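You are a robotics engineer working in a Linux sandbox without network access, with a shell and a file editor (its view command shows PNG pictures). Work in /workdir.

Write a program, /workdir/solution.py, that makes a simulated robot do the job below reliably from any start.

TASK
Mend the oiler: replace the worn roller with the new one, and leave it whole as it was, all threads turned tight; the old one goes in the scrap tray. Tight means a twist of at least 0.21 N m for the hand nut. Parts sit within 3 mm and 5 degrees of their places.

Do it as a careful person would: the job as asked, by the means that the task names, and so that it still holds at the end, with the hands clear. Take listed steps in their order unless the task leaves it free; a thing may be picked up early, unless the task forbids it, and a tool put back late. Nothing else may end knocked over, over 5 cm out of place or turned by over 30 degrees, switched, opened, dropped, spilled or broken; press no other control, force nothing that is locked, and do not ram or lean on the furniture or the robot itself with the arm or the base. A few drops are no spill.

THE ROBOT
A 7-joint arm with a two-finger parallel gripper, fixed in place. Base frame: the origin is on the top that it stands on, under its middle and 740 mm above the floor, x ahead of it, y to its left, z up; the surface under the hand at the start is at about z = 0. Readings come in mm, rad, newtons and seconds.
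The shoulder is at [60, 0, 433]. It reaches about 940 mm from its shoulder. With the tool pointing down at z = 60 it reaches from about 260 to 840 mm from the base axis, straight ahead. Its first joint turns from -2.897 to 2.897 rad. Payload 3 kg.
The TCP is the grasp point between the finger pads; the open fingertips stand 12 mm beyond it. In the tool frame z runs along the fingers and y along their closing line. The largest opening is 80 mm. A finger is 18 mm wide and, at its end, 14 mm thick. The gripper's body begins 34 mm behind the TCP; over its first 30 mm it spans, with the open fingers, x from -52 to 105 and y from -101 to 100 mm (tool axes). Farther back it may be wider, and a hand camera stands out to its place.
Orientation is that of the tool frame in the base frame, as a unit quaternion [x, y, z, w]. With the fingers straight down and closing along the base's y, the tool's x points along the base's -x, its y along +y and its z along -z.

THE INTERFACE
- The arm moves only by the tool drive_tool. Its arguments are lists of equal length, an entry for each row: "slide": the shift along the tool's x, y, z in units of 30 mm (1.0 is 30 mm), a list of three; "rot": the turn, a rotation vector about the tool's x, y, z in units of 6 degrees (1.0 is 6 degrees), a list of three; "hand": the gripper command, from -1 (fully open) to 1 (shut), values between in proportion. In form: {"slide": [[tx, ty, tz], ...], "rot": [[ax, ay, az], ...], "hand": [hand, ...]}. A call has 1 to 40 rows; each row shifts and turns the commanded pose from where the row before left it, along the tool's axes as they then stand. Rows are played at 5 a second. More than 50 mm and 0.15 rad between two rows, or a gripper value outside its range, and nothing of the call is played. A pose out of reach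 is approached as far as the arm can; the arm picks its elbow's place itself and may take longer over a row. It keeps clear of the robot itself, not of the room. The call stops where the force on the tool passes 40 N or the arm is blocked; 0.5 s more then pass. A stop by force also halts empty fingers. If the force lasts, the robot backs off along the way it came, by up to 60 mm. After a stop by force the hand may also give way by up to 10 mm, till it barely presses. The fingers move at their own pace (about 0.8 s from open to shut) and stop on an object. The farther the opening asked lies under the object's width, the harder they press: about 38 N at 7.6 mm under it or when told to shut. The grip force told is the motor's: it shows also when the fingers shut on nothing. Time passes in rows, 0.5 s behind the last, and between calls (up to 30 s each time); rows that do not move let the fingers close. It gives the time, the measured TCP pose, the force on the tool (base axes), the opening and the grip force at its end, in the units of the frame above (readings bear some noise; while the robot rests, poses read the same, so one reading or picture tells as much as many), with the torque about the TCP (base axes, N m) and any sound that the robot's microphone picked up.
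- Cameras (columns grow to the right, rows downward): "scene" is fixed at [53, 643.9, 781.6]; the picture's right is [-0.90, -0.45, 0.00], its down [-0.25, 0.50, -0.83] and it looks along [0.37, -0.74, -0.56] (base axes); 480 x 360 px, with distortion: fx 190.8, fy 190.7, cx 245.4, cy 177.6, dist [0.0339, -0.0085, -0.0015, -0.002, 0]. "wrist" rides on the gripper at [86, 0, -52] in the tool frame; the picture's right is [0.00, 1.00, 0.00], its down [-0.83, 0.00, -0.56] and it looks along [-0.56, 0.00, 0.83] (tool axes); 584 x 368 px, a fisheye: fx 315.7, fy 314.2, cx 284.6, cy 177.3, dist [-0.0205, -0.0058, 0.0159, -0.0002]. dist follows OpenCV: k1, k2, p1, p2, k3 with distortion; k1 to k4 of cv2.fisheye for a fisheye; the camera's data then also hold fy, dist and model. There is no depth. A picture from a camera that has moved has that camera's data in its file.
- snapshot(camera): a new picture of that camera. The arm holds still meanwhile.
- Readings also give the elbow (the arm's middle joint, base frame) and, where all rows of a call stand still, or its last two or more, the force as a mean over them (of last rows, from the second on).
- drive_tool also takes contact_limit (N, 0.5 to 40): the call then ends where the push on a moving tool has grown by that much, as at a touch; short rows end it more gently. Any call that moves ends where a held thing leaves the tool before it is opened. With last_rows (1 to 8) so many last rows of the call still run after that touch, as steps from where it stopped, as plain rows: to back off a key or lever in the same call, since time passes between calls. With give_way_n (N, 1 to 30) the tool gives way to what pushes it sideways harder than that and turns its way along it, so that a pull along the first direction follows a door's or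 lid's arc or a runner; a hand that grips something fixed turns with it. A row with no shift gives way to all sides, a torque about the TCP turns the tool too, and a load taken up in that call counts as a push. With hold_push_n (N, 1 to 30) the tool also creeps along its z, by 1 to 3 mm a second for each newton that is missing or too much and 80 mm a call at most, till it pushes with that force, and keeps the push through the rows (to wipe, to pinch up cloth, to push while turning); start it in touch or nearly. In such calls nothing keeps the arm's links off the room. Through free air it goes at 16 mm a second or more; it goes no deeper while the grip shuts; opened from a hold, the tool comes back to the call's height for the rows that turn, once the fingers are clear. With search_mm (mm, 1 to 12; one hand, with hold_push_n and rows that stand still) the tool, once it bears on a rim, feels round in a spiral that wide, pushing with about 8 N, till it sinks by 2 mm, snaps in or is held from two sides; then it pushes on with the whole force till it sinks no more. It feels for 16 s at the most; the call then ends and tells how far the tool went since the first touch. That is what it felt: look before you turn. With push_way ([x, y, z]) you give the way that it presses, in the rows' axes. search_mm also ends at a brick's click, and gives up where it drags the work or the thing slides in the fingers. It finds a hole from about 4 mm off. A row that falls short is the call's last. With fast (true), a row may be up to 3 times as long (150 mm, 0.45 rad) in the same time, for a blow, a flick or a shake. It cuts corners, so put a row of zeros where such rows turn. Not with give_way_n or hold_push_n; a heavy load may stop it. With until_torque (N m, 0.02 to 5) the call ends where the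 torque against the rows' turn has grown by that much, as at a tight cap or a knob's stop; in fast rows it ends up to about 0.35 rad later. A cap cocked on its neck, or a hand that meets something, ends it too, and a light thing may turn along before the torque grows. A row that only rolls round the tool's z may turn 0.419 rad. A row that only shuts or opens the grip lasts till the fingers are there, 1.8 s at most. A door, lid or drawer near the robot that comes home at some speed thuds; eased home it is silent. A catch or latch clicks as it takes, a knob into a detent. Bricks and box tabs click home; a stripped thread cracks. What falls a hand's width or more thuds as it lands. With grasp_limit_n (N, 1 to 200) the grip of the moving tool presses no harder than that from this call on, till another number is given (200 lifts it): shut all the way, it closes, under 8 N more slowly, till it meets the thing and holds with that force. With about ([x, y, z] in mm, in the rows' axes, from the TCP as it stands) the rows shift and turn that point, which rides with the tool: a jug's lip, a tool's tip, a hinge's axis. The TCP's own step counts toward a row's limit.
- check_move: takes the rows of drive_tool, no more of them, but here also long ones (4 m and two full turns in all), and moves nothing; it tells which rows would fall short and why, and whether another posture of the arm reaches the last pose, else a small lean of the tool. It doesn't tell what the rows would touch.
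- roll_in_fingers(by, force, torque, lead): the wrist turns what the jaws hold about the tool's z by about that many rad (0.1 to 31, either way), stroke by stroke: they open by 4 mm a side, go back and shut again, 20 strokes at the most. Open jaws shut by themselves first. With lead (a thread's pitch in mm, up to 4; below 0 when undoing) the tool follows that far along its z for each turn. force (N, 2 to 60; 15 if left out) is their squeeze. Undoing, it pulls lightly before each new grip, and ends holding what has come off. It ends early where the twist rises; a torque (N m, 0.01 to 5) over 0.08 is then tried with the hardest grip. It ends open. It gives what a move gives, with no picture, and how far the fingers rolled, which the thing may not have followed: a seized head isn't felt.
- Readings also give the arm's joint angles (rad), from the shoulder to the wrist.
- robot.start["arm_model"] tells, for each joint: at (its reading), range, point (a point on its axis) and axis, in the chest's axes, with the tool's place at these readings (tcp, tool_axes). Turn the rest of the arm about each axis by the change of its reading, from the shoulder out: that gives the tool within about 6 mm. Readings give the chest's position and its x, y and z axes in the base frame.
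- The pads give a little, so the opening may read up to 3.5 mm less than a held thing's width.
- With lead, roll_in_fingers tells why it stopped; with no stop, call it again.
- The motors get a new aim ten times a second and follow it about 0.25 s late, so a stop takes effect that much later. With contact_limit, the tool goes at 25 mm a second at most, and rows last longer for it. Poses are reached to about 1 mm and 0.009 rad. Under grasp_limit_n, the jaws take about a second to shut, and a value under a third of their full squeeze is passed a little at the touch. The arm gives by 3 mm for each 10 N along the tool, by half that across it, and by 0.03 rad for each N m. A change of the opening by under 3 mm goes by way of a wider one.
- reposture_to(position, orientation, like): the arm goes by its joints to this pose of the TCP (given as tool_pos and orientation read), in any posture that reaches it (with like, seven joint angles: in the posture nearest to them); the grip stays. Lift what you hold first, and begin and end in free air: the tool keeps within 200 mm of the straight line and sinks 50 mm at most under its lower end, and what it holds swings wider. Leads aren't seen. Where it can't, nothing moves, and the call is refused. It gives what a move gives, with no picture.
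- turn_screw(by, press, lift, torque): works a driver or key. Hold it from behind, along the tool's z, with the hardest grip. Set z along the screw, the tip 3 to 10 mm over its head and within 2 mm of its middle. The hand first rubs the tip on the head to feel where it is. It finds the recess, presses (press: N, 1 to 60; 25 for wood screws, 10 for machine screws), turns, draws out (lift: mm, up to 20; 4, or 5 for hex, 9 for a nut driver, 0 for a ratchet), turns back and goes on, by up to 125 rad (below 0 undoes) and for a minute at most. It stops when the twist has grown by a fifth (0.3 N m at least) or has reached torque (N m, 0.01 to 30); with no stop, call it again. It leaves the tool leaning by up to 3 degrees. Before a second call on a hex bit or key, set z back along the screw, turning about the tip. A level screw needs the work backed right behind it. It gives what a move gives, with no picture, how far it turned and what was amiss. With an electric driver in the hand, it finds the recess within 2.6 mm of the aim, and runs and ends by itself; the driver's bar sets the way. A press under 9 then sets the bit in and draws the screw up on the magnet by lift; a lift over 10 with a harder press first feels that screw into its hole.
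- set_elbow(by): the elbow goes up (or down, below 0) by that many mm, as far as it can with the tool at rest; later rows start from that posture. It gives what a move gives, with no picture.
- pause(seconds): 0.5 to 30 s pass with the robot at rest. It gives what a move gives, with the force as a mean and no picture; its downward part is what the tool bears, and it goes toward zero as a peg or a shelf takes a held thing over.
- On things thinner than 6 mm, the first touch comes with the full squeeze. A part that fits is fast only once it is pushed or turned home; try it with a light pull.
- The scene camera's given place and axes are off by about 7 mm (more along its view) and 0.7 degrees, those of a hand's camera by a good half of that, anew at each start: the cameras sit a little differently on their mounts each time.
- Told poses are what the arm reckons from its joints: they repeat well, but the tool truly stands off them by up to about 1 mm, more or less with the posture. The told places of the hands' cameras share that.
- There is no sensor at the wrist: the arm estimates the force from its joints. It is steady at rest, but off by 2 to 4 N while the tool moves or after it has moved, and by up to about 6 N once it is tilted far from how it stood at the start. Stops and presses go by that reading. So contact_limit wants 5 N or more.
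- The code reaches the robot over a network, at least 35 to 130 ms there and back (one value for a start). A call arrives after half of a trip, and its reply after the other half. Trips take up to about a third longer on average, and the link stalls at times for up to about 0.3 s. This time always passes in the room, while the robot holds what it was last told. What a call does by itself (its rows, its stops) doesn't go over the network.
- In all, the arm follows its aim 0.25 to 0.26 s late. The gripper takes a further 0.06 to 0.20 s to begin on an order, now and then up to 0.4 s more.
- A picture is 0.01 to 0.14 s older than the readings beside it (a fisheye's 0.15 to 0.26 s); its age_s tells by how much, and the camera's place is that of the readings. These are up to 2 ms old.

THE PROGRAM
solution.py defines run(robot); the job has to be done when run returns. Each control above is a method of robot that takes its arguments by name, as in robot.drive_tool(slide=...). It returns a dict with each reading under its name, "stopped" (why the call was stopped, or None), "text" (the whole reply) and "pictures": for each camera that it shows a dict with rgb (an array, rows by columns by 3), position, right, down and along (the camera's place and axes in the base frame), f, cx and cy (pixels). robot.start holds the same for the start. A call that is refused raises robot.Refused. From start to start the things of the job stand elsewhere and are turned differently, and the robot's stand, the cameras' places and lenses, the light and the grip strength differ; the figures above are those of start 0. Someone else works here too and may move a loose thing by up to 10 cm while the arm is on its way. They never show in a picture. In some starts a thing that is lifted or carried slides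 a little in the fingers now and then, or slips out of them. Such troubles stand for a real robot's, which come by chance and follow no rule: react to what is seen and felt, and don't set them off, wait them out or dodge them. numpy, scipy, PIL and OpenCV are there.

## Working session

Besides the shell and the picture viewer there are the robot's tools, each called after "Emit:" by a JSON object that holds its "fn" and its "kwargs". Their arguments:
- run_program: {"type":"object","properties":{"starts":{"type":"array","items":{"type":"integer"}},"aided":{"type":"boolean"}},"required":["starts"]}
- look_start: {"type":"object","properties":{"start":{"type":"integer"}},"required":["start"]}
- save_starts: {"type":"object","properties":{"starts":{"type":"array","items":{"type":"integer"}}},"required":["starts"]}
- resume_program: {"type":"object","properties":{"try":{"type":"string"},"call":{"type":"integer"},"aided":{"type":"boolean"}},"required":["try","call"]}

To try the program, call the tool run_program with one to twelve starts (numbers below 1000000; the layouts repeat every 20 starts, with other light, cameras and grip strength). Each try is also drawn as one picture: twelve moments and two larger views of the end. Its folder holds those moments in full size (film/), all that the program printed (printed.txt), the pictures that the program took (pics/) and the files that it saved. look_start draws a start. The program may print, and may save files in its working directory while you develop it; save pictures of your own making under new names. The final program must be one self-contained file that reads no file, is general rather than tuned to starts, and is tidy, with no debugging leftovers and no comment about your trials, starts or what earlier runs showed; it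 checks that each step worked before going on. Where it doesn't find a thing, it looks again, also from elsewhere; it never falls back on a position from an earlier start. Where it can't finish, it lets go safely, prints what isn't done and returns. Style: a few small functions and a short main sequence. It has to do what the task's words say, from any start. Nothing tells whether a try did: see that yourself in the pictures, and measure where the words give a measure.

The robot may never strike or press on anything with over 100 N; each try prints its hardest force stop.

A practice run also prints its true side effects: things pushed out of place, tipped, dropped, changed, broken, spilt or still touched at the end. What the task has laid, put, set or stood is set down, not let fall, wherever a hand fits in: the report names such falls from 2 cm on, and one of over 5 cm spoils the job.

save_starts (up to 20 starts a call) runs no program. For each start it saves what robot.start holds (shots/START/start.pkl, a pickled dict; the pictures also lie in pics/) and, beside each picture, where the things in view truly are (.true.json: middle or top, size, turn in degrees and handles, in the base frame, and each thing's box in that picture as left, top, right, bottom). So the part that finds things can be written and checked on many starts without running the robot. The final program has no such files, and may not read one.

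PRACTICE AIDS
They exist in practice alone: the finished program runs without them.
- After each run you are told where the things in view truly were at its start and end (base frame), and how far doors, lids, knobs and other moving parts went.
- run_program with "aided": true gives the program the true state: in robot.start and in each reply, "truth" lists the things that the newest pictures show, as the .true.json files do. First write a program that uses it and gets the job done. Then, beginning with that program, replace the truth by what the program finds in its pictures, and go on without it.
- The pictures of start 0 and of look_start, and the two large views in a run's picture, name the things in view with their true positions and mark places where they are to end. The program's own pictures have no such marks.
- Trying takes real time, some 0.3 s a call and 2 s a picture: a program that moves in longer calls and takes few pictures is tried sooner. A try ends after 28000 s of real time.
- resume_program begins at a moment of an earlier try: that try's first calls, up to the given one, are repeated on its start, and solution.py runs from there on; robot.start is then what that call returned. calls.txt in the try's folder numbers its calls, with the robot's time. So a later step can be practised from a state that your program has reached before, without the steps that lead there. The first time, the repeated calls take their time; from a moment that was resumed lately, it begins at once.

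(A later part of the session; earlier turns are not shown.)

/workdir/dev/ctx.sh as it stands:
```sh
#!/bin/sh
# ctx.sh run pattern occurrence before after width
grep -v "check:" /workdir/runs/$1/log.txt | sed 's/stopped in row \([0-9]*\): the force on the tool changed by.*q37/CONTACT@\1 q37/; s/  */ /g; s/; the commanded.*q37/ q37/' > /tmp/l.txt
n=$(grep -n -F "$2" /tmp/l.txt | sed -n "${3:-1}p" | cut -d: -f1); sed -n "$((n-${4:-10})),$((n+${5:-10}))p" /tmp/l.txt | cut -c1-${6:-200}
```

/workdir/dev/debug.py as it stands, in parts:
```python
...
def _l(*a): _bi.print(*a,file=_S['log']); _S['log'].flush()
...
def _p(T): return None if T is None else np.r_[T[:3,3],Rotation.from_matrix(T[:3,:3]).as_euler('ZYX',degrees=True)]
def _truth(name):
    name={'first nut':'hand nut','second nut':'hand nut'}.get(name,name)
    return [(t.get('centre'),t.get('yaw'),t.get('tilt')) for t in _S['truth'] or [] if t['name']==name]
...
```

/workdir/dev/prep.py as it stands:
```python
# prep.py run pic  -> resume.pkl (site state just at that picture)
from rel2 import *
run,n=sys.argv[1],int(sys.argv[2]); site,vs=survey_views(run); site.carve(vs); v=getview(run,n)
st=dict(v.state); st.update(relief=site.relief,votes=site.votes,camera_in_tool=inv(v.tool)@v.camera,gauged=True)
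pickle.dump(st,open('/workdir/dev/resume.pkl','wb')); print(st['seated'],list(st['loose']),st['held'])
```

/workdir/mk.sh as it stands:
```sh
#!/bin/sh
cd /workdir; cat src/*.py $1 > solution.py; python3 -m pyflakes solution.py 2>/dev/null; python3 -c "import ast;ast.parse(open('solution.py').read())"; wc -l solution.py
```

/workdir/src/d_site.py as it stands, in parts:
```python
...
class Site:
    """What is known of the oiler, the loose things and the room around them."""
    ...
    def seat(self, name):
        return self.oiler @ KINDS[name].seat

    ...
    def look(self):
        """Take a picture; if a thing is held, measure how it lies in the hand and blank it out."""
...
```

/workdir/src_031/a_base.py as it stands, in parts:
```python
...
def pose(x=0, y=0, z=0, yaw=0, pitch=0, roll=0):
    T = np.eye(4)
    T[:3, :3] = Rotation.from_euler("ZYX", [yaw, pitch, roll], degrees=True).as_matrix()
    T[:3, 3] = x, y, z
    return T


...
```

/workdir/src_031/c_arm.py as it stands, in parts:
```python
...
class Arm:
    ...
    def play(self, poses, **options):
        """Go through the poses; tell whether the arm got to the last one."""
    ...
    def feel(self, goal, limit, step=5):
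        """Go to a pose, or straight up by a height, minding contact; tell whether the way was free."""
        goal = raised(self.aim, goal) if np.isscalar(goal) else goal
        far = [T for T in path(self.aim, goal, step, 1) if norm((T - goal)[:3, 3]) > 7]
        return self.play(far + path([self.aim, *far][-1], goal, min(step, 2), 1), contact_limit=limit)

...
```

```bash
cd /workdir && for r in 021_start37 023_start49 025_start73 028_start84 029_start91 029_start93 031_start134 033_start146; do echo "--- $r"; dev/ctx.sh $r "stuck on the way" 1 13 4 170 | grep -v "locate\|PIC"; done
```

```text
--- 021_start37
 INHAND pressure roller [-1.12 -0.04 -0.81 -0.24 -0.08 -0.02] oil [ -0.34 0.89 136.88 -0.08 0.12 -0.35] truth [([450.0, 146.0, 136.0], 0.0, 0)]
== hang_in [] real 838
 560.9 #346 drive n2 [446.3, 145.2, 140.8] F [-3.7, -2.1, -6.4] Tz 0.04 gap 39.5 43.8 q37 0.14 0.38 
 562.7 #347 drive n6 8 [446.8, 145.4, 129.5] F [-2.9, 0.8, -6.8] Tz 0.13 gap 39.5 44.0 q37 0.119 0.4 
 566.0 #348 drive n14 5 [443.1, 145.5, 130.7] F [2.9, 1.0, -5.4] Tz 0.04 gap 39.5 43.8 q37 0.115 0.407 
 567.6 #349 drive n5 10 [446.5, 145.4, 124.7] F [-2.8, -0.8, -4.7] Tz -0.04 gap 39.5 43.7 q37 0.162 0.349 
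 568.7 #350 drive n3 10 [446.3, 144.8, 119.1] F [-3.8, -1.2, -4.7] Tz -0.06 gap 39.5 44.1 q37 0.155 0.353 
 INHAND pressure roller [-0.93 -0.23 -0.84 -0.04 -0.1 -0.09] oil [ 0.28 -0.04 112.47 -0.07 -0.25 0.2 ] truth [([451.0, 145.0, 112.0], 0.0, 0)]
 HEIGHT 33.8 part [ 0.28 -0.04 33.47 -0.07 -0.25 0.2 ]
 570.5 #352 drive n11 10 [446.3, 145.3, 110.2] F [-3.6, -1.0, -5.3] Tz -0.08 gap 39.5 43.6 CONTACT@4 q37 0.147 0.358 
PRINT The pressure roller: it stuck on the way down.
== recover ['pressure roller'] real 855
 574.3 #353 drive n16 25 [446.5, 145.1, 175.3] F [-4.8, -0.3, -6.9] Tz -0.17 gap 39.5 44.2 q37 0.197 0.318 
== enter [] real 860
== line_up [] real 860
--- 023_start49
 INHAND pressure roller [-1.13 0.06 -0.16 0.11 -0.2 0.01] oil [ -1.08 0.62 137.15 -0.32 -0.06 -0.05] truth [([245.0, 398.0, 137.0], -90.0, 0)]
== hang_in [] real 722
 402.8 #228 drive n2 [245.3, 395.5, 140.9] F [-2.6, 0.3, -5.2] Tz -0.03 gap 39.7 47.7 q37 -0.386 -0.663 
 404.6 #229 drive n6 8 [245.2, 395.6, 130.0] F [-1.6, 0.1, -5.9] Tz -0.05 gap 39.7 48.2 q37 -0.374 -0.7 
 406.6 #230 drive n13 5 [245.0, 394.0, 130.2] F [-1.7, 1.3, -5.6] Tz -0.01 gap 39.7 48.2 CONTACT@7 q37 -0.374 -0.7 [ 1.6 0.4 -0.4 2.5 0.4 0.3 -0.7] 
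 408.2 #231 drive n5 10 [245.9, 396.2, 124.7] F [-2.6, -0.6, -5.0] Tz -0.02 gap 39.7 48.2 q37 -0.408 -0.649 
 409.5 #232 drive n3 10 [245.7, 396.6, 118.2] F [-3.2, -1.5, -5.7] Tz -0.15 gap 39.7 48.1 q37 -0.391 -0.658 
 INHAND pressure roller [-0.78 -0.12 1.33 -0.08 -1.48 0.02] oil [ 1.12 -0.07 113.07 0.07 -1.66 0.11] truth [([245.0, 400.0, 112.0], -90.0, 0)]
 HEIGHT 36.1 part [ 1.12 -0.07 34.07 0.07 -1.66 0.11]
 412.1 #234 drive n11 10 [245.5, 397.3, 99.4] F [-2.5, -1.0, -4.5] Tz -0.3 gap 39.4 48.0 CONTACT@7 q37 -0.349 -0.665 
PRINT The pressure roller: it stuck on the way down.
== recover ['pressure roller'] real 738
 416.4 #235 drive n19 25 [246.7, 397.3, 175.6] F [-2.0, -0.9, -5.4] Tz -0.15 gap 39.4 47.4 q37 -0.494 -0.546 [ 1.7 0.3 -0.5 2.5 0.2 0.5 -0.5] 
== enter [] real 745
== line_up [] real 745
--- 025_start73
 INHAND pressure roller [-0.8 -0.14 0.09 0.04 -0.09 -0.13] oil [ 0.34 0.64 136.54 0.04 -0. 0.08] truth [([562.0, -216.0, 136.0], -45.0, 0)]
== hang_in [] real 1150
 547.6 #303 drive n2 [560.4, -213.0, 140.1] F [-1.5, 0.8, -3.8] Tz 0.02 gap 39.6 41.9 q37 -0.789 -0.215 
 549.4 #304 drive n6 8 [560.5, -212.9, 128.4] F [-0.5, 0.6, -4.0] Tz 0.2 gap 39.6 41.7 q37 -0.764 -0.225 
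 552.2 #305 drive n14 5 [558.9, -211.2, 129.2] F [-0.2, -0.4, -4.6] Tz 0.18 gap 39.6 40.8 CONTACT@11 q37 -0.764 -0.223 [ 0.4 0.8 -0.8 2.1 0.9 0.7 -0.2] 
 553.8 #306 drive n5 10 [560.5, -213.0, 123.5] F [1.4, 0.2, -4.0] Tz 0.21 gap 39.6 41.5 q37 -0.756 -0.208 
 555.0 #307 drive n3 10 [561.0, -212.9, 118.0] F [0.8, 2.4, -4.3] Tz -0.02 gap 39.6 40.7 q37 -0.745 -0.206 
 INHAND pressure roller [-0.99 -0.35 -0.41 -2.6 1.83 0.1 ] oil [ 1.2 0.9 111.33 0.13 2.02 -2.62] truth [([563.0, -216.0, 111.0], -45.0, 4)]
 HEIGHT 35.4 part [ 1.2 0.9 32.33 0.13 2.02 -2.62]
 557.2 #309 drive n10 10 [560.7, -212.6, 106.9] F [0.5, 0.7, -5.7] Tz -0.04 gap 39.6 41.4 CONTACT@4 q37 -0.721 -0.216 
PRINT The pressure roller: it stuck on the way down.
== recover ['pressure roller'] real 1172
 561.2 #310 drive n17 25 [561.1, -212.4, 174.7] F [-0.9, 0.1, -5.7] Tz 0.02 gap 39.6 41.1 q37 -0.836 -0.141 [ 0.4 0.7 -0.8 2.1 0.8 0.9 -0.1] 
== enter [] real 1179
== line_up [] real 1179
--- 028_start84
 INHAND pressure roller [-0.76 0.16 -1.24 0.02 -0.15 -0.05] oil [ -1.39 -0.16 137.72 0.41 0.14 -0.07] truth [([498.0, 245.0, 138.0], -180.0, 0)]
== hang_in [] real 909
 523.7 #305 drive n2 [495.8, 244.3, 141.7] F [0.3, 0.4, -4.5] Tz -0.01 gap 39.7 44.0 q37 0.721 1.018 
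 525.4 #306 drive n6 8 [495.4, 244.0, 130.2] F [0.7, -0.2, -4.3] Tz -0.15 gap 39.7 43.4 q37 0.689 1.035 
 527.8 #307 drive n13 5 [493.6, 244.6, 130.1] F [2.6, 0.1, -4.6] Tz -0.17 gap 39.7 43.7 CONTACT@9 q37 0.688 1.038 [-0.3 0.6 0.7 2.3 -0.8 0.5 1. ] 
 529.4 #308 drive n5 10 [496.4, 244.0, 124.9] F [1.0, 0.1, -2.7] Tz -0.19 gap 39.7 43.2 q37 0.723 0.949 
 530.6 #309 drive n3 10 [496.5, 244.1, 119.3] F [1.0, 2.4, -5.2] Tz -0.22 gap 39.7 43.6 q37 0.71 0.955 
 INHAND pressure roller [-0.7 0.27 -0.03 -0.13 -1.07 0.18] oil [ 0.87 -0.65 113.42 0.27 -0.78 0.09] truth [([500.0, 244.0, 112.0], 180.0, 0)]
 HEIGHT 35.4 part [ 0.87 -0.65 34.42 0.27 -0.78 0.09]
 533.0 #311 drive n11 10 [496.8, 244.3, 102.3] F [1.9, 1.5, -6.0] Tz -0.11 gap 39.7 43.6 CONTACT@6 q37 0.665 0.974 
PRINT The pressure roller: it stuck on the way down.
== recover ['pressure roller'] real 918
 537.1 #312 drive n18 25 [496.4, 243.6, 175.7] F [0.4, 0.3, -7.3] Tz -0.05 gap 39.7 43.7 q37 0.831 0.871 [-0.4 0.6 0.8 2.3 -0.6 0.7 0.9] 
== enter [] real 921
== line_up [] real 921
--- 029_start91
 INHAND new roller [-0.62 0.03 0.7 -0.04 -0.04 -0.21] oil [ -0.09 0.51 136.37 0.13 0.52 0.25] truth [([385.0, 39.0, 136.0], -135.0, 179)]
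== hang_in [] real 683
 619.3 #332 drive n3 [362.3, 16.4, 138.1] F [0.6, 0.6, -3.0] Tz 0.18 gap 39.8 39.3 q37 -0.304 -0.316 
 621.0 #333 drive n6 8 [362.0, 15.8, 127.3] F [-0.5, 1.5, -1.6] Tz 0.16 gap 39.8 39.2 q37 -0.3 -0.312 
 624.2 #334 drive n14 5 [359.9, 13.8, 127.4] F [0.8, 2.1, -2.0] Tz 0.13 gap 39.8 39.0 CONTACT@13 q37 -0.305 -0.312 [ 0.4 0.2 -0.3 2.8 -0.4 0.4 -0.3] 
 625.7 #335 drive n5 10 [362.0, 14.3, 123.6] F [-2.1, 3.2, -3.1] Tz 0.4 gap 39.8 38.5 q37 -0.293 -0.29 
 626.9 #336 drive n3 10 [362.4, 15.0, 118.3] F [-2.9, 4.6, -1.4] Tz 0.46 gap 39.8 39.3 q37 -0.291 -0.286 
 INHAND new roller [-0.52 -0.34 2.57 0.62 -1.3 -0.31] oil [ 0.51 -0.53 113.84 -0.08 -1.27 0.66] truth [([386.0, 39.0, 111.0], -135.0, 180)]
 HEIGHT 78.5 part [ 0.51 -0.53 76.84 -0.08 -1.27 0.66]
 631.0 #338 drive n19 10 [362.1, 14.9, 53.3] F [-1.3, 2.3, -3.5] Tz 0.25 gap 39.8 39.1 CONTACT@15 q37 -0.26 -0.255 [ 0.4 0.6 -0.3 2.6 -0.4 0.4 -0.3] 
PRINT The new roller: it stuck on the way down.
== recover ['new roller'] real 695
 637.2 #339 drive n28 25 [362.4, 14.7, 175.8] F [1.1, -1.0, -3.8] Tz -0.16 gap 39.8 38.8 q37 -0.291 -0.298 [ 0.4 0.1 -0.3 2.8 -0.4 0.7 -0.3] 
== enter [] real 700
== line_up [] real 700
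--- 029_start93
 INHAND pressure roller [ 0.16 -0.27 -1.73 2.4 0.5 0.05] oil [ -0.66 -1.04 137.07 -0.14 0.61 2.51] truth [([561.0, -216.0, 137.0], 135.0, 3)]
== hang_in [] real 762
 623.0 #351 drive n2 [558.4, -211.9, 141.7] F [0.9, -1.0, -4.2] Tz 0.05 gap 39.6 42.4 q37 -0.71 -0.105 
 624.8 #352 drive n6 8 [558.2, -212.3, 130.1] F [1.0, 0.0, -3.2] Tz 0.11 gap 39.6 42.0 q37 -0.686 -0.119 
 627.0 #353 drive n14 5 [557.3, -210.0, 130.1] F [2.3, -1.4, -2.5] Tz 0.05 gap 39.6 41.2 CONTACT@8 q37 -0.684 -0.117 [ 0.3 0.7 -0.7 2.1 0.8 0.6 -0.1] 
 628.6 #354 drive n5 10 [558.0, -212.9, 125.5] F [-1.3, 0.7, -3.4] Tz 0.05 gap 39.6 42.2 q37 -0.681 -0.105 
 629.7 #355 drive n3 10 [558.4, -212.5, 119.4] F [-0.7, 1.7, -3.8] Tz 0.02 gap 39.6 42.1 q37 -0.668 -0.106 
 INHAND pressure roller [ 0.08 -0.29 -1.69 2.57 0.53 0.15] oil [ 0.26 -0.34 112.17 -0.03 0.15 0.28] truth [([562.0, -216.0, 112.0], 135.0, 1)]
 HEIGHT 33.4 part [ 0.26 -0.34 33.17 -0.03 0.15 0.28]
 632.5 #357 drive n11 10 [558.2, -212.0, 93.6] F [0.0, 0.7, -5.3] Tz 0.05 gap 39.6 42.0 CONTACT@8 q37 -0.621 -0.126 
PRINT The pressure roller: it stuck on the way down.
== recover ['pressure roller'] real 775
 637.0 #358 drive n20 25 [558.4, -212.9, 175.1] F [1.5, -0.1, -4.9] Tz 0.07 gap 39.6 42.1 q37 -0.752 -0.042 [ 0.3 0.6 -0.8 2.1 0.6 0.8 -0. ] 
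== enter [] real 780
== line_up [] real 780
--- 031_start134
 INHAND new roller [-0.87 0.1 -0.8 -0.22 -0.04 0.12] oil [ 0.01 -0.1 136.81 0.19 0.32 -0.37] truth [([451.0, 195.0, 137.0], 0.0, 0)]
== hang_in [] real 571
 405.7 #228 drive n3 [416.8, 194.9, 138.8] F [1.3, 0.1, -3.5] Tz 0.03 gap 39.5 46.7 q37 -0.332 0.079 
 407.5 #229 drive n6 8 [417.1, 195.1, 127.8] F [0.4, -0.4, -3.4] Tz -0.11 gap 39.5 46.5 q37 -0.316 0.063 
 409.9 #230 drive n13 5 [414.4, 195.3, 127.6] F [3.1, 0.4, -6.5] Tz -0.25 gap 39.5 47.1 CONTACT@9 q37 -0.314 0.065 [ 0.8 0.4 -0.3 2.4 0.5 0.7 0.1] 
 411.5 #231 drive n5 10 [417.2, 195.0, 125.2] F [1.2, -0.5, -5.5] Tz -0.17 gap 39.5 47.4 q37 -0.311 0.063 
 412.6 #232 drive n3 10 [416.5, 194.9, 118.5] F [1.6, 0.3, -4.9] Tz -0.08 gap 39.5 46.4 q37 -0.302 0.052 
 INHAND new roller [-0.99 0.09 -0.1 -0.29 0.02 -0.04] oil [ -1.28 -0.08 112.54 -0.49 0.15 -0.21] truth [([450.0, 195.0, 111.0], 0.0, 0)]
 HEIGHT 75.8 part [-1.28 -0.08 75.54 -0.49 0.15 -0.21]
 415.6 #234 drive n19 10 [417.5, 194.7, 81.9] F [2.8, -0.7, -7.6] Tz -0.37 gap 39.5 47.1 CONTACT@9 q37 -0.251 -0.003 [ 0.7 0.6 -0.3 2.3 0.5 0.7 -0. ] 
PRINT The new roller: it stuck on the way down.
== recover ['new roller'] real 584
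 417.0 #235 drive n22 25 [417.4, 194.6, 88.5] F [3.6, -0.8, -8.1] Tz -0.21 gap 39.5 47.1 CONTACT@4 q37 -0.255 0.003 [ 0.7 0.6 -0.3 2.3 0.5 0.7 0. ] 
== enter [] real 585
== line_up [] real 585
--- 033_start146
 INHAND new roller [-0.52 0.33 1.49 -0.12 0.41 0.17] oil [ -0.74 0.35 138.08 0.64 -0.55 -0.41] truth [([499.0, 245.0, 138.0], 1.0, 1)]
== hang_in [] real 454
 403.4 #216 drive n3 [466.4, 244.7, 137.7] F [1.0, -0.2, -4.4] Tz 0.11 gap 39.6 40.3 q37 -0.48 0.068 
 405.2 #217 drive n6 8 [466.3, 245.0, 127.1] F [0.8, -0.2, -4.3] Tz 0.06 gap 39.6 41.4 q37 -0.466 0.059 
 408.0 #218 drive n14 5 [464.0, 245.0, 126.7] F [3.6, 0.4, -5.2] Tz 0.06 gap 39.6 40.4 CONTACT@11 q37 -0.483 0.049 [ 1. 0.6 -0.5 2.2 0.6 0.9 0. ] 
 409.6 #219 drive n5 10 [466.2, 245.1, 122.2] F [1.6, -1.6, -5.2] Tz 0.17 gap 39.6 40.7 q37 -0.464 0.033 
 410.8 #220 drive n3 10 [466.3, 244.9, 117.1] F [0.8, -1.8, -4.1] Tz 0.24 gap 39.6 41.1 q37 -0.457 0.028 
 INHAND new roller [-0.47 0.3 1.39 -0.31 0.72 0.25] oil [ 0.57 0.61 111.48 0.07 0.45 0.2 ] truth [([500.0, 245.0, 111.0], 0.0, 0)]
 HEIGHT 75.1 part [ 0.57 0.61 74.48 0.07 0.45 0.2 ]
 414.9 #222 drive n19 10 [466.2, 245.3, 54.0] F [0.5, -1.8, -5.9] Tz 0.02 gap 39.6 41.2 CONTACT@15 q37 -0.379 -0.017 [ 0.9 0.8 -0.4 2.1 0.7 0.9 -0. ] 
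PRINT The new roller: it stuck on the way down.
== recover ['new roller'] real 469
 421.1 #223 drive n28 25 [466.1, 245.7, 175.6] F [-2.1, -0.9, -5.1] Tz -0.18 gap 39.6 40.7 q37 -0.48 0.112 [ 1. 0.5 -0.5 2.2 0.5 1. 0.1] 
== enter [] real 475
== line_up [] real 475
```

```bash
cd /workdir/dev && python3 prep.py 033_start143 39 && cat > exp_jam.py <<'EOF'

def restore(robot):
    site=Site(robot); site.__dict__.update(_pk.load(open('/workdir/dev/resume.pkl','rb'))); site.arm.opening=0 if site.held else site.arm.gap
    return site
def _run(robot):
    site=restore(robot); arm=site.arm; seat=site.seat(site.held)
    site.look(); _l('torque',arm.reply['torque'])
    for rock in (0,-1.5,1.5,-3,3):
        part=arm.aim@site.in_hand
        arm.feel(part@pose(pitch=rock)@inv(site.in_hand),20); _l('rock',rock,'torque',arm.reply['torque'])
        site.look()
        ok=arm.feel(-15,10); _l('down',ok,'torque',arm.reply['torque'])
        site.look()
        if ok: break
EOF
cd .. && ./mk.sh "dev/debug.py dev/exp_jam.py"
```

```text
[] ['scrap tray', 'first nut', 'second nut', 'oil bar', 'pressure roller', 'worn roller'] new roller
1444 solution.py
```

Emit:
{"fn": "resume_program", "kwargs": {"try": "033_start143", "call": 273, "aided": true}}

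```text
start 143: the program ran to its end; ended at 550 s after 21 calls; force stops 0; side effects: oil felt is still touched; picture: runs/034_start143/film.png
truly, at the start (base frame, mm): new roller middle [77.0, -232.0, 21.0], turned -56.0 degrees; oil bar middle [95.0, -550.0, 126.0], turned -90.0 degrees; hand nut middle [95.0, -470.0, 122.0], turned -90.0 degrees; hand nut middle [95.0, -630.0, 122.0], turned -90.0 degrees; scrap tray top [185.0, -825.0, 4.0], turned -93.0 degrees; leaflet middle [430.0, -573.0, 133.0], turned -95.0 degrees
truly, at the end (base frame, mm): new roller middle [95.0, -550.0, 92.0], turned -90.0 degrees; pressure roller middle [-5.0, -390.0, 21.0], turned 0.0 degrees; oil bar middle [14.0, -514.0, 30.0], turned -73.0 degrees; hand nut middle [-125.0, -409.0, 8.0], turned -82.0 degrees; hand nut middle [-85.0, -609.0, 8.0], turned 3.0 degrees; worn roller middle [186.0, -816.0, 25.0], turned -93.0 degrees; scrap tray top [185.0, -825.0, 4.0], turned -93.0 degrees; pawl middle [-180.0, -570.0, 14.0], turned -89.0 degrees; leaflet middle [430.0, -573.0, 133.0], turned -95.0 degrees; scrap tray middle [185.0, -825.0, 18.0], turned -93.0 degrees
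END real 421 cpu 37
```

```bash
cd /workdir && cut -c1-230 runs/034_start143/log.txt | grep -v locate | sed 's/stopped in row \([0-9]*\): the force on the tool changed by.*q37/CONTACT@\1 q37/'
```

```text
       PIC 0
       INHAND new roller [ 10.28  -0.86  14.01  -2.69 -26.22  -0.48] oil [ 10.58  -0.81 112.27  -1.22 -27.78   0.25] truth [([96.0, -550.0, 95.0], -90.0, 3)]
torque [-0.05, -0.13, -0.08]
 511.2 #2 drive n1 20 [94.5, -515.9, 103.6] F [3.2, 4.7, 1.3] Tz -0.06 gap 39.3 46.3   q37 0.002 -0.019  
rock 0 torque [-0.16, -0.22, -0.06]
       PIC 1
       INHAND new roller [ 10.06  -0.96  14.79  -4.9  -26.14  -0.59] oil [ 10.35  -0.95 113.04  -0.77 -27.71  -2.11] truth [([96.0, -550.0, 95.0], -90.0, 3)]
 515.8 #4 drive n6 10 [94.5, -515.9, 102.8] F [3.4, 1.2, 1.0] Tz -0.07 gap 39.3 46.9 CONTACT@3 q37 0.0 -0.021  
down False torque [0.18, -0.22, -0.07]
       PIC 2
       INHAND new roller [ 10.06  -0.96  14.79  -4.9  -26.14  -0.59] oil [ 10.35  -0.94 112.23  -0.82 -27.69  -1.91] truth [([96.0, -550.0, 94.0], -90.0, 3)]
 519.7 #6 drive n2 20 [94.4, -515.8, 102.4] F [2.5, 3.3, 3.8] Tz 0.0 gap 39.3 46.1   q37 0.0 -0.023  
rock -1.5 torque [0.31, -0.24, 0.0]
       PIC 3
       INHAND new roller [ 10.06  -0.96  14.79  -4.9  -26.14  -0.59] oil [ 10.16  -1.06 112.22  -0.84 -28.2   -1.9 ] truth [([96.0, -550.0, 94.0], -90.0, 2)]
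 524.6 #8 drive n6 10 [94.2, -515.9, 99.6] F [2.9, 2.9, 1.0] Tz 0.09 gap 39.3 46.3 CONTACT@3 q37 0.002 -0.03  
down False torque [-0.01, -0.16, 0.09]
       PIC 4
       INHAND new roller [ 10.06  -0.96  14.79  -4.9  -26.14  -0.59] oil [ 10.21  -1.26 109.67  -0.9  -28.53  -1.69] truth [([95.0, -550.0, 92.0], -90.0, 2)]
 528.7 #10 drive n2 20 [94.2, -516.1, 99.7] F [2.8, 0.1, -3.1] Tz 0.04 gap 39.3 46.2   q37 0.0 -0.03  
rock 1.5 torque [-0.46, -0.33, 0.04]
       PIC 5
       INHAND new roller [  6.43  -0.25  22.73  -4.27 -26.08  -0.84] oil [  6.55  -0.92 117.34  -1.25 -28.12  -0.92] truth [([95.0, -550.0, 92.0], -90.0, 2)]
 532.9 #12 drive n6 10 [94.1, -515.9, 100.4] F [3.6, 4.6, -1.0] Tz 0.11 gap 39.3 46.0 CONTACT@2 q37 -0.002 -0.028  
down False torque [-0.16, -0.07, 0.11]
       PIC 6
       INHAND new roller [  5.52  -0.18  23.4   -4.14 -26.1   -0.89] oil [  5.63  -1.07 118.23  -1.44 -27.48  -0.84] truth [([95.0, -550.0, 92.0], -90.0, 2)]
 536.8 #14 drive n4 20 [94.0, -515.7, 100.0] F [0.7, 7.4, 7.0] Tz 0.0 gap 39.3 46.6   q37 -0.002 -0.035  
rock -3 torque [0.22, -0.62, 0.0]
       PIC 7
       INHAND new roller [  5.52  -0.18  23.4   -4.14 -26.1   -0.89] oil [  4.76  -1.15 119.23  -1.45 -29.56  -0.64] truth [([95.0, -550.0, 92.0], -90.0, 2)]
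 541.1 #16 drive n6 10 [94.2, -515.8, 99.3] F [1.9, 3.6, 1.0] Tz 0.03 gap 39.3 46.3 CONTACT@2 q37 -0.002 -0.037  
down False torque [-0.01, -0.29, 0.03]
       PIC 8
       INHAND new roller [  5.52  -0.18  23.4   -4.14 -26.1   -0.89] oil [  4.66  -1.04 118.91  -1.6  -30.13  -0.55] truth [([95.0, -550.0, 92.0], -90.0, 2)]
 545.7 #18 drive n4 20 [94.2, -516.1, 99.2] F [4.0, 1.0, -4.5] Tz 0.01 gap 39.3 46.6   q37 -0.005 -0.033  
rock 3 torque [-0.61, -0.26, 0.01]
       PIC 9
       INHAND new roller [  3.96   1.6   27.2   -4.85 -24.34   0.4 ] oil [  3.82   0.59 121.48   0.15 -26.66  -1.84] truth [([95.0, -550.0, 91.0], -90.0, 2)]
 550.1 #20 drive n6 10 [94.2, -515.9, 99.8] F [3.9, 1.5, 1.1] Tz 0.05 gap 39.3 46.3 CONTACT@2 q37 -0.007 -0.033  
down False torque [-0.06, -0.14, 0.05]
       PIC 10
       INHAND new roller [  4.22   1.78  26.82  -4.82 -24.49   0.54] oil [  4.09   0.81 121.39   0.3  -26.3   -1.85] truth [([95.0, -550.0, 92.0], -90.0, 2)]
```

```bash
cd /workdir/dev && cat > exp_jam.py <<'EOF'

def restore(robot):
    site=Site(robot); site.__dict__.update(_pk.load(open('/workdir/dev/resume.pkl','rb'))); site.arm.opening=0 if site.held else site.arm.gap
    return site
def _run(robot):
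    site=restore(robot); arm=site.arm; seat=site.seat(site.held)
    def show(tag):
        arm.play([arm.aim]*3); _l(tag,'F',arm.reply['wrist_force'],'torque',arm.reply['torque'],'part',_p(inv(seat)@arm.tool@site.in_hand))
    show('start')
    for roll,pitch in ((3,0),(0,-1.5),(0,-1.5)):
        part=arm.aim@site.in_hand
        arm.feel(part@pose(pitch=pitch,roll=roll)@inv(site.in_hand),20); show(f'rock {roll} {pitch}')
        ok=arm.feel(-15,10); show(f'down {ok}')
        if ok: break
    arm.robot.snapshot(camera='wrist'); _l(_truth('new roller'))
EOF
cd .. && ./mk.sh "dev/debug.py dev/exp_jam.py"; grep -h -B8 "HEIGHT" runs/03[0-3]_*/log.txt | grep "INHAND.*roller" | awk -F'oil' '{print $2}' | tr -d '[]' | awk '$3<125 {n++; p+=$5; pp+=$5*$5; r+=$6; rr+=$6*$6; if ($6>1||$6<-1) print $0} END {print n,p/n,sqrt(pp/n-p*p/n/n),r/n,sqrt(rr/n-r*r/n/n)}'
```

```text
1445 solution.py
  -0.02   0.26 113.43  -0.05  -0.77   1.3  truth (550.0, 145.0, 114.0, -180.0, 0)
  -0.     0.06 114.1   -0.12  -1.58   1.2  truth (95.0, -550.0, 112.0, -90.0, 0)
  -0.34  -0.05 115.33  -0.22  -1.29  -1.24 truth (500.0, 245.0, 112.0, 0.0, 1)
  -0.1   -0.27 114.67  -0.42  -1.7    1.02 truth (550.0, 145.0, 113.0, 180.0, 0)
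   0.75   0.5  111.9    0.35   1.21  -3.19 truth (96.0, -550.0, 110.0, -90.0, 4)
  -0.48  -0.57 114.11   0.28  -0.71  -1.04 truth (500.0, 244.0, 113.0, 180.0, 0)
   0.34   0.28 115.67   0.12  -1.74  -1.5  truth (550.0, 145.0, 112.0, 0.0, 0)
59 -0.582034 0.816096 -0.0757627 0.686238
```

Emit:
{"fn": "resume_program", "kwargs": {"try": "033_start143", "call": 273, "aided": true}}

```text
start 143: the program ran to its end; ended at 513 s after 6 calls; force stops 0; side effects: oil felt is still touched; picture: runs/035_start143/film.png
truly, at the start (base frame, mm): new roller middle [77.0, -232.0, 21.0], turned -56.0 degrees; oil bar middle [95.0, -550.0, 126.0], turned -90.0 degrees; hand nut middle [95.0, -470.0, 122.0], turned -90.0 degrees; hand nut middle [95.0, -630.0, 122.0], turned -90.0 degrees; scrap tray top [185.0, -825.0, 4.0], turned -93.0 degrees; leaflet middle [430.0, -573.0, 133.0], turned -95.0 degrees
truly, at the end (base frame, mm): new roller middle [95.0, -550.0, 80.0], turned -90.0 degrees; pressure roller middle [-5.0, -390.0, 21.0], turned 0.0 degrees; oil bar middle [14.0, -514.0, 30.0], turned -73.0 degrees; hand nut middle [-125.0, -409.0, 8.0], turned -82.0 degrees; hand nut middle [-85.0, -609.0, 8.0], turned 3.0 degrees; worn roller middle [186.0, -816.0, 25.0], turned -93.0 degrees; scrap tray top [185.0, -825.0, 4.0], turned -93.0 degrees; pawl middle [-180.0, -570.0, 14.0], turned -89.0 degrees; leaflet middle [430.0, -573.0, 133.0], turned -95.0 degrees; scrap tray middle [185.0, -825.0, 18.0], turned -93.0 degrees
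END real 8 cpu 1
```

```bash
cd /workdir && cut -c1-230 runs/035_start143/log.txt | grep -v locate | sed 's/stopped in row \([0-9]*\): the force on the tool changed by.*q37/CONTACT@\1 q37/'
```

```text
 507.6 #1 drive n3 [94.5, -515.9, 103.5] F [3.8, 5.0, 1.4] Tz -0.04 gap 39.3 46.4   q37 0.002 -0.019  
start F [3.8, 5.0, 1.4] torque [-0.22, -0.14, -0.04] part [ 0.5   0.85 60.01  0.13 -0.3   0.22]
 509.0 #2 drive n4 20 [93.1, -515.9, 103.2] F [2.8, 0.3, 1.6] Tz 0.04 gap 39.3 46.0   q37 0.019 -0.066  
 510.1 #3 drive n3 [93.4, -516.4, 103.9] F [0.9, 1.7, 0.1] Tz 0.06 gap 39.3 46.9   q37 0.019 -0.065  
rock 3 0 F [0.9, 1.7, 0.1] torque [-0.02, 0.1, 0.06] part [ 0.99  0.01 60.32  0.05 -0.1   2.86]
 512.1 #4 drive n7 10 [93.2, -516.2, 88.2] F [0.9, 0.5, -1.3] Tz 0.05 gap 39.3 47.0   q37 0.017 -0.07  
 513.2 #5 drive n3 [93.2, -516.2, 88.4] F [0.6, 0.4, -1.5] Tz 0.02 gap 39.3 46.6   q37 0.017 -0.07  
down True F [0.6, 0.4, -1.5] torque [0.11, 0.07, 0.02] part [ 0.79 -0.09 44.82  0.21 -0.11  2.89]
       PIC 0
[([95.0, -550.0, 80.0], -90.0, 1)]
```

```bash
cd /workdir && grep -n "PRINT" runs/033_start209/log.txt | head -30; dev/ctx.sh 033_start209 "something lies" 1 42 30 210 | grep -v "locate"
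```

```text
218:PRINT The worn roller: the arm was stopped on its way.
266:PRINT The worn roller: something lies in the way.
327:PRINT The worn roller: the arm was stopped on its way.
379:PRINT The worn roller: something lies in the way.
421:PRINT The worn roller: something lies in the way.
432:PRINT The worn roller: something lies in the way.
444:PRINT The worn roller: something lies in the way.
456:PRINT The worn roller: something lies in the way.
470:PRINT Stopped: the worn roller could not be dealt with. Not done: scrap worn roller, fit new roller, fit pressure roller, fit oil bar, screw_on second nut, screw_on first nut
 PIC 18
 354.3 #192 drive n33 [185.0, 400.5, 206.0] F [0.7, -0.4, -1.0] Tz 0.07 gap 15.1 0.0 q37 2.044 1.286 [-0.7 -0.2 2. 2.7 0.1 0.3 1.3] 
 PIC 19
 360.6 #194 drive n6 [184.6, 400.1, 420.9] F [-0.1, 0.0, -0.2] Tz -0.17 gap 15.1 0.0 q37 0.787 1.049 
 362.9 #195 repos n0 [187.8895611829562, 410.5414231724138, 420.0] [-0.5926982435664839, 0.8054246035931637, 3.629230034219764e-17, 4.931803313724468e-17] [np.float64(1.268809632098724), 0, 0, 2, 0, 1.1, 0] [18
 365.7 #197 drive n10 [303.3, 299.7, 364.9] F [0.9, -0.8, -3.2] Tz -0.04 gap 15.1 0.2 q37 0.066 -0.009 
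 PIC 20
 POSTURE worn roller [311.7 341.95 19.17 95.59 0.67 86.03] 0.77 truth [([311.0, 342.0, 20.0], -84.0, 102)]
 POSTURE worn roller [120.88 156.9 29.49 100.47 7.54 -0.69] 0.42 truth [([311.0, 342.0, 20.0], -84.0, 102)]
 372.3 #200 drive n11 [293.4, 317.8, 140.3] F [0.4, -0.5, -0.3] Tz 0.02 gap 15.1 0.1 q37 0.037 0.056 
 PIC 21
 POSTURE worn roller [313.58 342.77 16.62 96.3 -0.84 -77.55] 0.69 truth [([311.0, 342.0, 20.0], -84.0, 102)]
== take ['worn roller'] real 429
 378.4 #203 drive n15 [309.3, 383.8, 96.6] F [0.2, -0.4, -0.5] Tz 0.13 gap 15.1 0.1 q37 0.033 -0.356 [ 1. 0.5 0. 2.4 -0.4 0.4 -0.4] 
 379.6 #204 drive n1 [309.4, 383.7, 96.5] F [0.9, -0.5, -0.7] Tz 0.11 gap 59.4 0.0 q37 0.033 -0.356 
 PIC 22
 381.1 #206 drive n2 [307.8, 383.1, 91.8] F [1.8, -1.1, -1.2] Tz 0.04 gap 59.4 0.0 q37 0.03 -0.34 
 384.9 #207 drive n16 10 [308.5, 383.2, 26.8] F [1.3, -1.0, 0.2] Tz 0.11 gap 59.4 0.1 q37 -0.012 -0.293 [ 1. 0.7 -0. 2.3 -0.4 0.3 -0.3] 
 386.5 #208 drive n1 [308.5, 383.4, 26.8] F [-0.1, 0.4, -0.3] Tz 0.14 gap 38.9 47.3 q37 -0.003 -0.3 
 389.7 #209 drive n13 35 [308.4, 383.2, 71.8] F [1.0, -0.2, -5.5] Tz -0.08 gap 38.9 46.4 q37 0.026 -0.323 [ 1. 0.6 0. 2.3 -0.4 0.4 -0.3] 
 PIC 23
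 INHAND worn roller [-78.42 0.45 10.79 -79.66 11.93 9.74] oil [-60.83 -66.46 65.62 5.29 -0.07 -80.05] truth [([312.0, 341.0, 65.0], -85.0, 101)]
== park [] real 445
 403.4 #220 drive n40 [10.4, 724.2, 69.7] F [0.4, 0.5, -5.8] Tz 0.05 gap 38.9 47.0 q37 0.445 -0.281 [ 1.2 1.3 0.4 1.1 0.2 1. -0.3] 
 404.1 #221 drive n1 [10.5, 723.8, 69.3] F [0.2, 0.1, -5.3] Tz 0.01 gap 38.9 47.0 q37 0.445 -0.283 
 PIC 24
 INHAND worn roller [-78.59 -0.1 10.58 -79.59 11.47 9.54] oil [280.41 241.52 59.85 -3.41 -6.27 -46.73] truth [([4.0, 682.0, 59.0], -93.0, 134)]
 405.8 #223 drive n2 [9.6, 723.9, 65.0] F [0.3, -2.0, -5.1] Tz -0.11 gap 38.9 47.1 q37 0.443 -0.283 
 408.2 #224 drive n12 8 [9.5, 724.4, 37.7] F [1.4, -1.1, -4.8] Tz -0.2 gap 38.9 47.0 CONTACT@9 q37 0.435 -0.281 
!! MISHAP in park : something lies in the way
PRINT The worn roller: something lies in the way.
== recover ['worn roller'] real 470
 415.0 #225 drive n31 25 [9.4, 721.9, 174.4] F [1.5, -0.5, -7.0] Tz -0.14 gap 38.9 47.6 q37 0.489 -0.222 [ 1.2 1. 0.5 1.3 0.2 1. -0.2] 
== park [] real 478
 423.0 #243 drive n12 [9.9, 643.3, 70.1] F [-0.6, -0.3, -6.1] Tz 0.0 gap 38.9 46.9 q37 0.499 -0.337 
 PIC 25
 INHAND worn roller [-78.78 -0.05 10.81 -79.55 11.74 9.75] oil [199.72 242.47 60.76 -3.83 -5.99 -46.72] truth [([2.0, 602.0, 60.0], -94.0, 134)]
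 424.6 #245 drive n2 [9.2, 643.4, 65.1] F [1.9, 0.3, -6.5] Tz 0.05 gap 38.9 46.9 q37 0.497 -0.339 
 427.2 #246 drive n12 8 [8.8, 644.0, 35.0] F [0.7, -0.4, -3.9] Tz -0.05 gap 38.9 47.4 CONTACT@10 q37 0.478 -0.34 
 428.7 #247 drive n1 [9.6, 644.1, 35.9] F [-0.9, 1.1, 1.3] Tz -0.04 gap 46.1 0.6 q37 0.487 -0.358 
 431.5 #248 drive n11 15 [28.8, 643.8, 64.6] F [0.9, 0.2, -3.1] Tz -0.23 gap 46.1 0.0 q37 0.496 -0.36 
 435.2 #250 drive n15 [4.7, 618.4, 167.6] F [-0.2, -1.7, -1.0] Tz -0.07 gap 46.1 0.1 q37 0.374 0.159 [ 1.4 0.9 0.4 1.5 -0.3 1.3 0.2] 
 PIC 26
 439.5 #253 drive n17 [6.9, 599.9, 306.1] F [-1.5, 0.2, -1.9] Tz 0.0 gap 46.1 0.0 q37 0.36 1.084 [1.2 0.4 0.4 1.9 0.4 1. 1.1] 
 PIC 27
 POSTURE worn roller [-14.75 604.12 18.26 85.33 2.15 84.38] 0.8 truth [([-16.0, 605.0, 20.0], -95.0, 79)]
 448.3 #256 drive n29 [14.3, 597.9, 139.8] F [-1.5, 0.0, -0.8] Tz -0.01 gap 46.1 0.2 q37 0.435 -0.927 [ 1.2 0.7 0.4 2. -0.5 0.6 -0.9] 
 PIC 28
 POSTURE worn roller [-15.3 605.6 17.4 85.18 -0.41 78.12] 0.78 truth [([-16.0, 605.0, 20.0], -95.0, 79)]
== take ['worn roller'] real 521
 455.7 #259 drive n16 [14.1, 580.9, 98.7] F [0.4, -0.8, -1.2] Tz -0.07 gap 46.1 0.1 q37 0.476 -0.173 [ 1.1 0.8 0.5 2. 0.2 0.4 -0.2] 
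 456.7 #260 drive n1 [14.2, 580.9, 98.7] F [0.3, -0.2, -1.1] Tz -0.05 gap 50.0 0.0 q37 0.476 -0.173 
 PIC 29
 458.3 #262 drive n2 [11.9, 581.9, 93.7] F [0.9, 0.8, -2.1] Tz 0.04 gap 50.0 0.1 q37 0.473 -0.171 
 462.5 #263 drive n18 10 [-14.5, 583.9, 28.7] F [0.4, -0.3, -1.8] Tz -0.05 gap 50.0 0.0 q37 0.429 -0.155 [ 1.2 1. 0.4 1.9 0.1 0.3 -0.2] 
 464.0 #264 drive n1 [-14.5, 583.7, 28.6] F [-0.3, -0.1, -1.8] Tz 0.02 gap 38.9 46.6 q37 0.426 -0.152 
 466.9 #265 drive n12 35 [-14.4, 583.9, 73.6] F [0.6, -0.7, -6.1] Tz -0.21 gap 38.9 47.2 q37 0.454 -0.129 
 PIC 30
```

```bash
cd /workdir && cat dev/t41.py dev/t43.py; dev/ctx.sh 033_start209 "the arm was stopped" 1 22 8 210 | grep -v "locate"; echo; dev/ctx.sh 033_start209 "PRINT The worn roller: the arm was stopped" 2 22 8 210 | grep -v "locate"
```

```text
from t15 import *
import itertools
def setup(run,n,name):
    site=mk(run); v=getview(run,n); site.loose=dict(v.state['loose']); site.seated=v.state['seated']; site.oiler=v.state['oiler']
    site.carve([getview(run,k) for k in range(n-8,n-1)])
    place,q=find_posture(v,name,footing(site.loose[name])); site.loose[name]=place
    print(run,{k:P(inv(site.oiler)@T).round() for k,T in site.loose.items()},q); return site,place
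site,place=setup('029_start96',73,'second nut'); name='second nut'; kind=KINDS[name]
hand = np.vstack([site.hand_points(kind.width + 20), cloud(fingers(kind.width), 8)])
keys=list(product(range(0,360,15),(0,12,25,-12,-25,35,44)))
goals=[pose(*place[:2,3],10.5,bearing(site.oiler[:,0])+t)@hand_pose(z=5.5,lean=l) for t,l in keys]
for m in (5,-5,-15):
    room=site.headroom([[g,withdrawn(g,70)] for g in goals],hand,m,without=name).min(1)
    print(m,[(keys[i],int(room[i]),bool(site.can_reach(goals[i]))) for i in np.argsort(-room)[:9]])
from t15 import *
def setup(run,n,name):
    site=mk(run); v=getview(run,n); site.loose=dict(v.state['loose']); site.seated=v.state['seated']; site.oiler=v.state['oiler']
    site.carve([getview(run,k) for k in range(n-8,n-1)]); return site
name='first nut'; kind=KINDS[name]
site=setup('031_start132',61,name)
hand = np.vstack([site.hand_points(kind.width + 20), cloud(fingers(kind.width), 8)])
def best(u,v,z,turns,leans,rolls=(0,),m=5):
    keys=list(product(turns,leans,rolls))
    goals=[site.oiler@pose(u,v,z,t)@hand_pose(z=5.5,lean=l,roll=r) for t,l,r in keys]
    room=site.headroom([[g,withdrawn(g,70)] for g in goals],hand,m,without=name).min(1)
    return [(keys[i],int(room[i])) for i in np.argsort(-room)[:5]]
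for m in (5,0): print(best(-115,-31,19.5,range(0,360,15),(0,-15,-25,-30,-35,-40,25,44,55,65),(0,20,-20),m))
# map of reachable nut places, without the unknown things
site.relief[:]=0; site.loose={}
for title,turns,leans in (('now',range(10,370,45),(0,-25,44)),('finer',range(5,365,15),(0,-25,44)),('more',range(5,365,15),(0,-15,-25,-32,25,44,55))):
    print(title); H5=site.heights(0,name)
    G=np.array([pose(yaw=t)@hand_pose(z=5.5,lean=l) for t in turns for l in leans]); G=np.array([[g,withdrawn(g,70)] for g in G])
    pts=apply(G,hand)
    for v in range(0,-101,-10):
        row=''
        for u in range(0,171,10):
            if abs(u)<103 and abs(v)<39: row+='#'; continue
            z=19.5 if abs(u)<118 and abs(v)<42 else 10.5
            p=apply(site.oiler@pose(u,v,z),pts); row+='.' if ((p[...,2]-H5[site.cell(p)]).min((-1,-2))>0).any() else 'x'
        print('   ',row)
 302.6 #168 drive n2 [485.7, -5.6, 72.3] F [0.3, -0.5, -6.8] Tz 0.07 gap 39.2 46.7 q37 -2.449 -0.483 
 PIC 16
 INHAND pressure roller [ 0.56 0.15 -1.01 2.86 0.72 0.27] oil [-400.03 -240.06 65.03 0.32 0.87 2.97] truth [([486.0, 0.0, 65.0], -90.0, 4)]
 304.1 #170 drive n2 [485.1, -5.0, 66.5] F [1.6, -0.8, -4.3] Tz 0.08 gap 39.2 47.1 q37 -2.454 -0.391 
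 307.3 #171 drive n12 8 [484.9, -5.8, 27.9] F [0.6, -1.9, -6.0] Tz 0.13 gap 39.2 46.6 CONTACT@12 q37 -2.468 -0.33 
 308.5 #172 drive n1 [485.8, -5.5, 28.1] F [0.4, -1.9, -1.4] Tz 0.02 gap 58.3 0.0 q37 -2.466 -0.332 
 311.1 #173 drive n10 15 [483.5, -5.5, 57.4] F [1.4, -0.5, -1.6] Tz -0.09 gap 58.3 0.1 q37 -2.409 -0.375 
== persist ['worn roller'] real 371
== take ['worn roller'] real 371
 313.8 #174 drive n10 [483.6, -4.0, 419.5] F [0.1, -0.3, -2.1] Tz -0.07 gap 58.3 0.1 q37 -0.956 -0.986 
 316.7 #175 repos n0 [489.95909136734053, -5.93125202389148, 420.0] [0.006896968719010532, 0.9999762156283962, -4.223175332777835e-19, 6.123088358463995e-17] [np.float64(-0.013794046799106136), 0, 0, 2, 0, 1.1,
 322.2 #177 drive n24 [245.2, 365.7, 145.0] F [1.0, -0.6, -2.0] Tz 0.02 gap 58.3 0.1 q37 0.607 0.042 [ 0.5 0.5 0.6 2.4 -0.6 0.9 0. ] 
 323.4 #178 drive n1 [245.3, 365.6, 145.0] F [0.4, -0.7, -2.1] Tz 0.05 gap 59.4 0.1 q37 0.607 0.042 
 324.4 #179 drive n2 [245.2, 365.7, 139.2] F [1.3, -1.6, -0.7] Tz -0.05 gap 59.4 0.1 q37 0.599 0.047 
 329.6 #180 drive n23 10 [245.8, 366.4, 42.6] F [1.0, -0.8, -0.8] Tz -0.03 gap 59.4 0.0 q37 0.44 0.171 [ 0.6 0.8 0.4 2.2 -0.8 0.8 0.2] 
 331.3 #181 drive n1 [245.6, 366.3, 42.7] F [1.1, -0.7, -1.1] Tz -0.06 gap 39.6 46.8 q37 0.438 0.175 
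 336.2 #182 drive n22 35 [246.2, 366.0, 135.5] F [0.1, -2.1, -5.9] Tz -0.11 gap 39.6 46.3 q37 0.581 0.047 [ 0.5 0.5 0.6 2.3 -0.6 0.9 0. ] 
 PIC 17
 INHAND worn roller [-0.51 0.1 1.13 0.31 -0.35 0.1 ] oil [ -0.67 -0.5 130.78 -0.02 -0.4 0.31] truth [([246.0, 400.0, 129.0], -90.0, 0)]
 340.2 #185 drive n32 [308.6, 274.3, 273.8] F [1.1, -1.2, -2.2] Tz -0.07 gap 0.0 32.1 stopped in row 14: the held thing left the tool q37 0.639 -0.436 [ 0.3 -0.1 0.6 2.6 -0.3 1. -0.4] 
PRINT The worn roller: the arm was stopped on its way.
== recover ['worn roller'] real 395
 341.2 #186 drive n1 [308.6, 274.4, 273.7] F [1.1, -1.1, -1.6] Tz -0.05 gap 15.1 0.0 q37 0.639 -0.436 
 342.8 #187 drive n5 25 [308.2, 274.4, 283.3] F [0.7, -1.5, -2.5] Tz -0.26 gap 15.1 0.1 q37 0.635 -0.459 
 346.5 #189 drive n15 [235.8, 400.0, 317.1] F [-0.3, 1.0, 0.5] Tz -0.05 gap 15.1 0.1 q37 0.668 -1.449 [ 0.6 -0.2 0.7 2.7 -0.5 0.6 -1.4] 
 PIC 18
 354.3 #192 drive n33 [185.0, 400.5, 206.0] F [0.7, -0.4, -1.0] Tz 0.07 gap 15.1 0.0 q37 2.044 1.286 [-0.7 -0.2 2. 2.7 0.1 0.3 1.3] 
 PIC 19

 485.9 #278 drive n12 8 [12.8, 743.3, 31.4] F [-0.2, 0.2, -5.0] Tz 0.12 gap 38.9 47.2 CONTACT@12 q37 0.963 -3.246 
 486.9 #279 drive n1 [13.2, 743.3, 31.4] F [2.2, 0.7, -2.2] Tz 0.13 gap 45.0 1.0 q37 0.96 -3.246 
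 489.7 #280 drive n11 15 [34.5, 742.8, 61.5] F [0.4, 0.1, -3.4] Tz -0.13 gap 45.0 0.1 q37 0.97 -3.236 
 497.4 #282 drive n35 [7.2, 693.1, 165.9] F [0.4, 0.1, -1.7] Tz 0.09 gap 45.0 0.1 q37 0.138 0.072 [ 1.5 0.9 0.1 1.4 -0.1 1. 0.1] 
 PIC 32
 POSTURE worn roller [ 15.09 722.71 20.14 -88.81 0.06 -0.03] 0.87 truth [([14.0, 723.0, 21.0], 91.0, 0)]
 501.6 #285 drive n5 [16.4, 692.5, 140.6] F [0.2, -0.1, -0.4] Tz -0.05 gap 45.0 0.0 q37 0.134 0.091 
 PIC 33
 POSTURE worn roller [ 15.54 722.7 19.82 -88.8 0.15 -0.07] 0.88 truth [([14.0, 723.0, 21.0], 91.0, 0)]
== take ['worn roller'] real 580
 512.4 #289 drive n34 [14.5, 756.1, 97.4] F [-0.3, 0.5, 0.9] Tz -0.07 gap 45.0 0.1 q37 0.379 -2.414 [ 1.3 1.1 0.4 1.5 -1. 0.3 -2.4] 
 513.4 #290 drive n1 [14.5, 756.1, 97.4] F [-0.3, 0.5, 0.8] Tz -0.04 gap 59.8 0.1 q37 0.379 -2.414 
 PIC 34
 515.0 #292 drive n2 [14.9, 755.6, 93.2] F [-1.3, 2.4, 0.5] Tz -0.05 gap 59.8 0.1 q37 0.374 -2.409 
 519.0 #293 drive n17 10 [14.0, 755.6, 27.9] F [0.2, 1.0, -1.3] Tz -0.02 gap 59.8 0.2 q37 0.302 -2.405 [ 1.3 1.3 0.3 1.3 -1. 0.2 -2.4] 
 520.0 #294 drive n1 [14.0, 755.9, 28.1] F [-0.2, 1.5, 0.1] Tz -0.06 gap 39.6 47.2 q37 0.309 -2.416 
 523.2 #295 drive n13 35 [13.9, 756.0, 72.9] F [0.2, 1.7, -5.3] Tz -0.05 gap 39.6 46.8 q37 0.339 -2.412 [ 1.3 1.2 0.3 1.4 -1. 0.2 -2.4] 
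 PIC 35
 INHAND worn roller [-0.01 0.29 -1.97 0.39 0.14 0.08] oil [ 321.79 231. 65.3 -178.62 0.34 0.32] truth [([14.0, 723.0, 66.0], 91.0, 0)]
 532.5 #298 drive n40 [368.7, 394.1, 325.2] F [0.0, -1.0, -0.1] Tz 0.03 gap 0.0 26.2 stopped in row 40: the held thing left the tool q37 -0.25 -1.417 [ 1.2 -0. -0.2 2.5 -0.7 0.7 -1.4] ['heard: thud']
PRINT The worn roller: the arm was stopped on its way.
== recover ['worn roller'] real 604
 533.7 #299 drive n1 [368.7, 394.2, 325.2] F [0.4, -0.8, 0.1] Tz 0.01 gap 15.1 0.1 q37 -0.25 -1.417 
 535.2 #300 drive n5 25 [368.7, 393.8, 335.0] F [1.1, -0.3, -1.1] Tz -0.22 gap 15.1 0.0 q37 -0.244 -1.436 
 537.5 #302 drive n8 [235.0, 400.2, 316.3] F [0.7, 1.2, 0.5] Tz 0.05 gap 15.1 0.0 q37 -0.051 -1.302 
 PIC 36
 545.3 #305 drive n34 [183.9, 400.9, 205.8] F [0.4, -0.4, 0.2] Tz 0.13 gap 15.1 0.1 q37 0.309 1.773 [ 0.9 0.1 0.3 2.7 -0.6 0.4 1.8] 
 PIC 37
```

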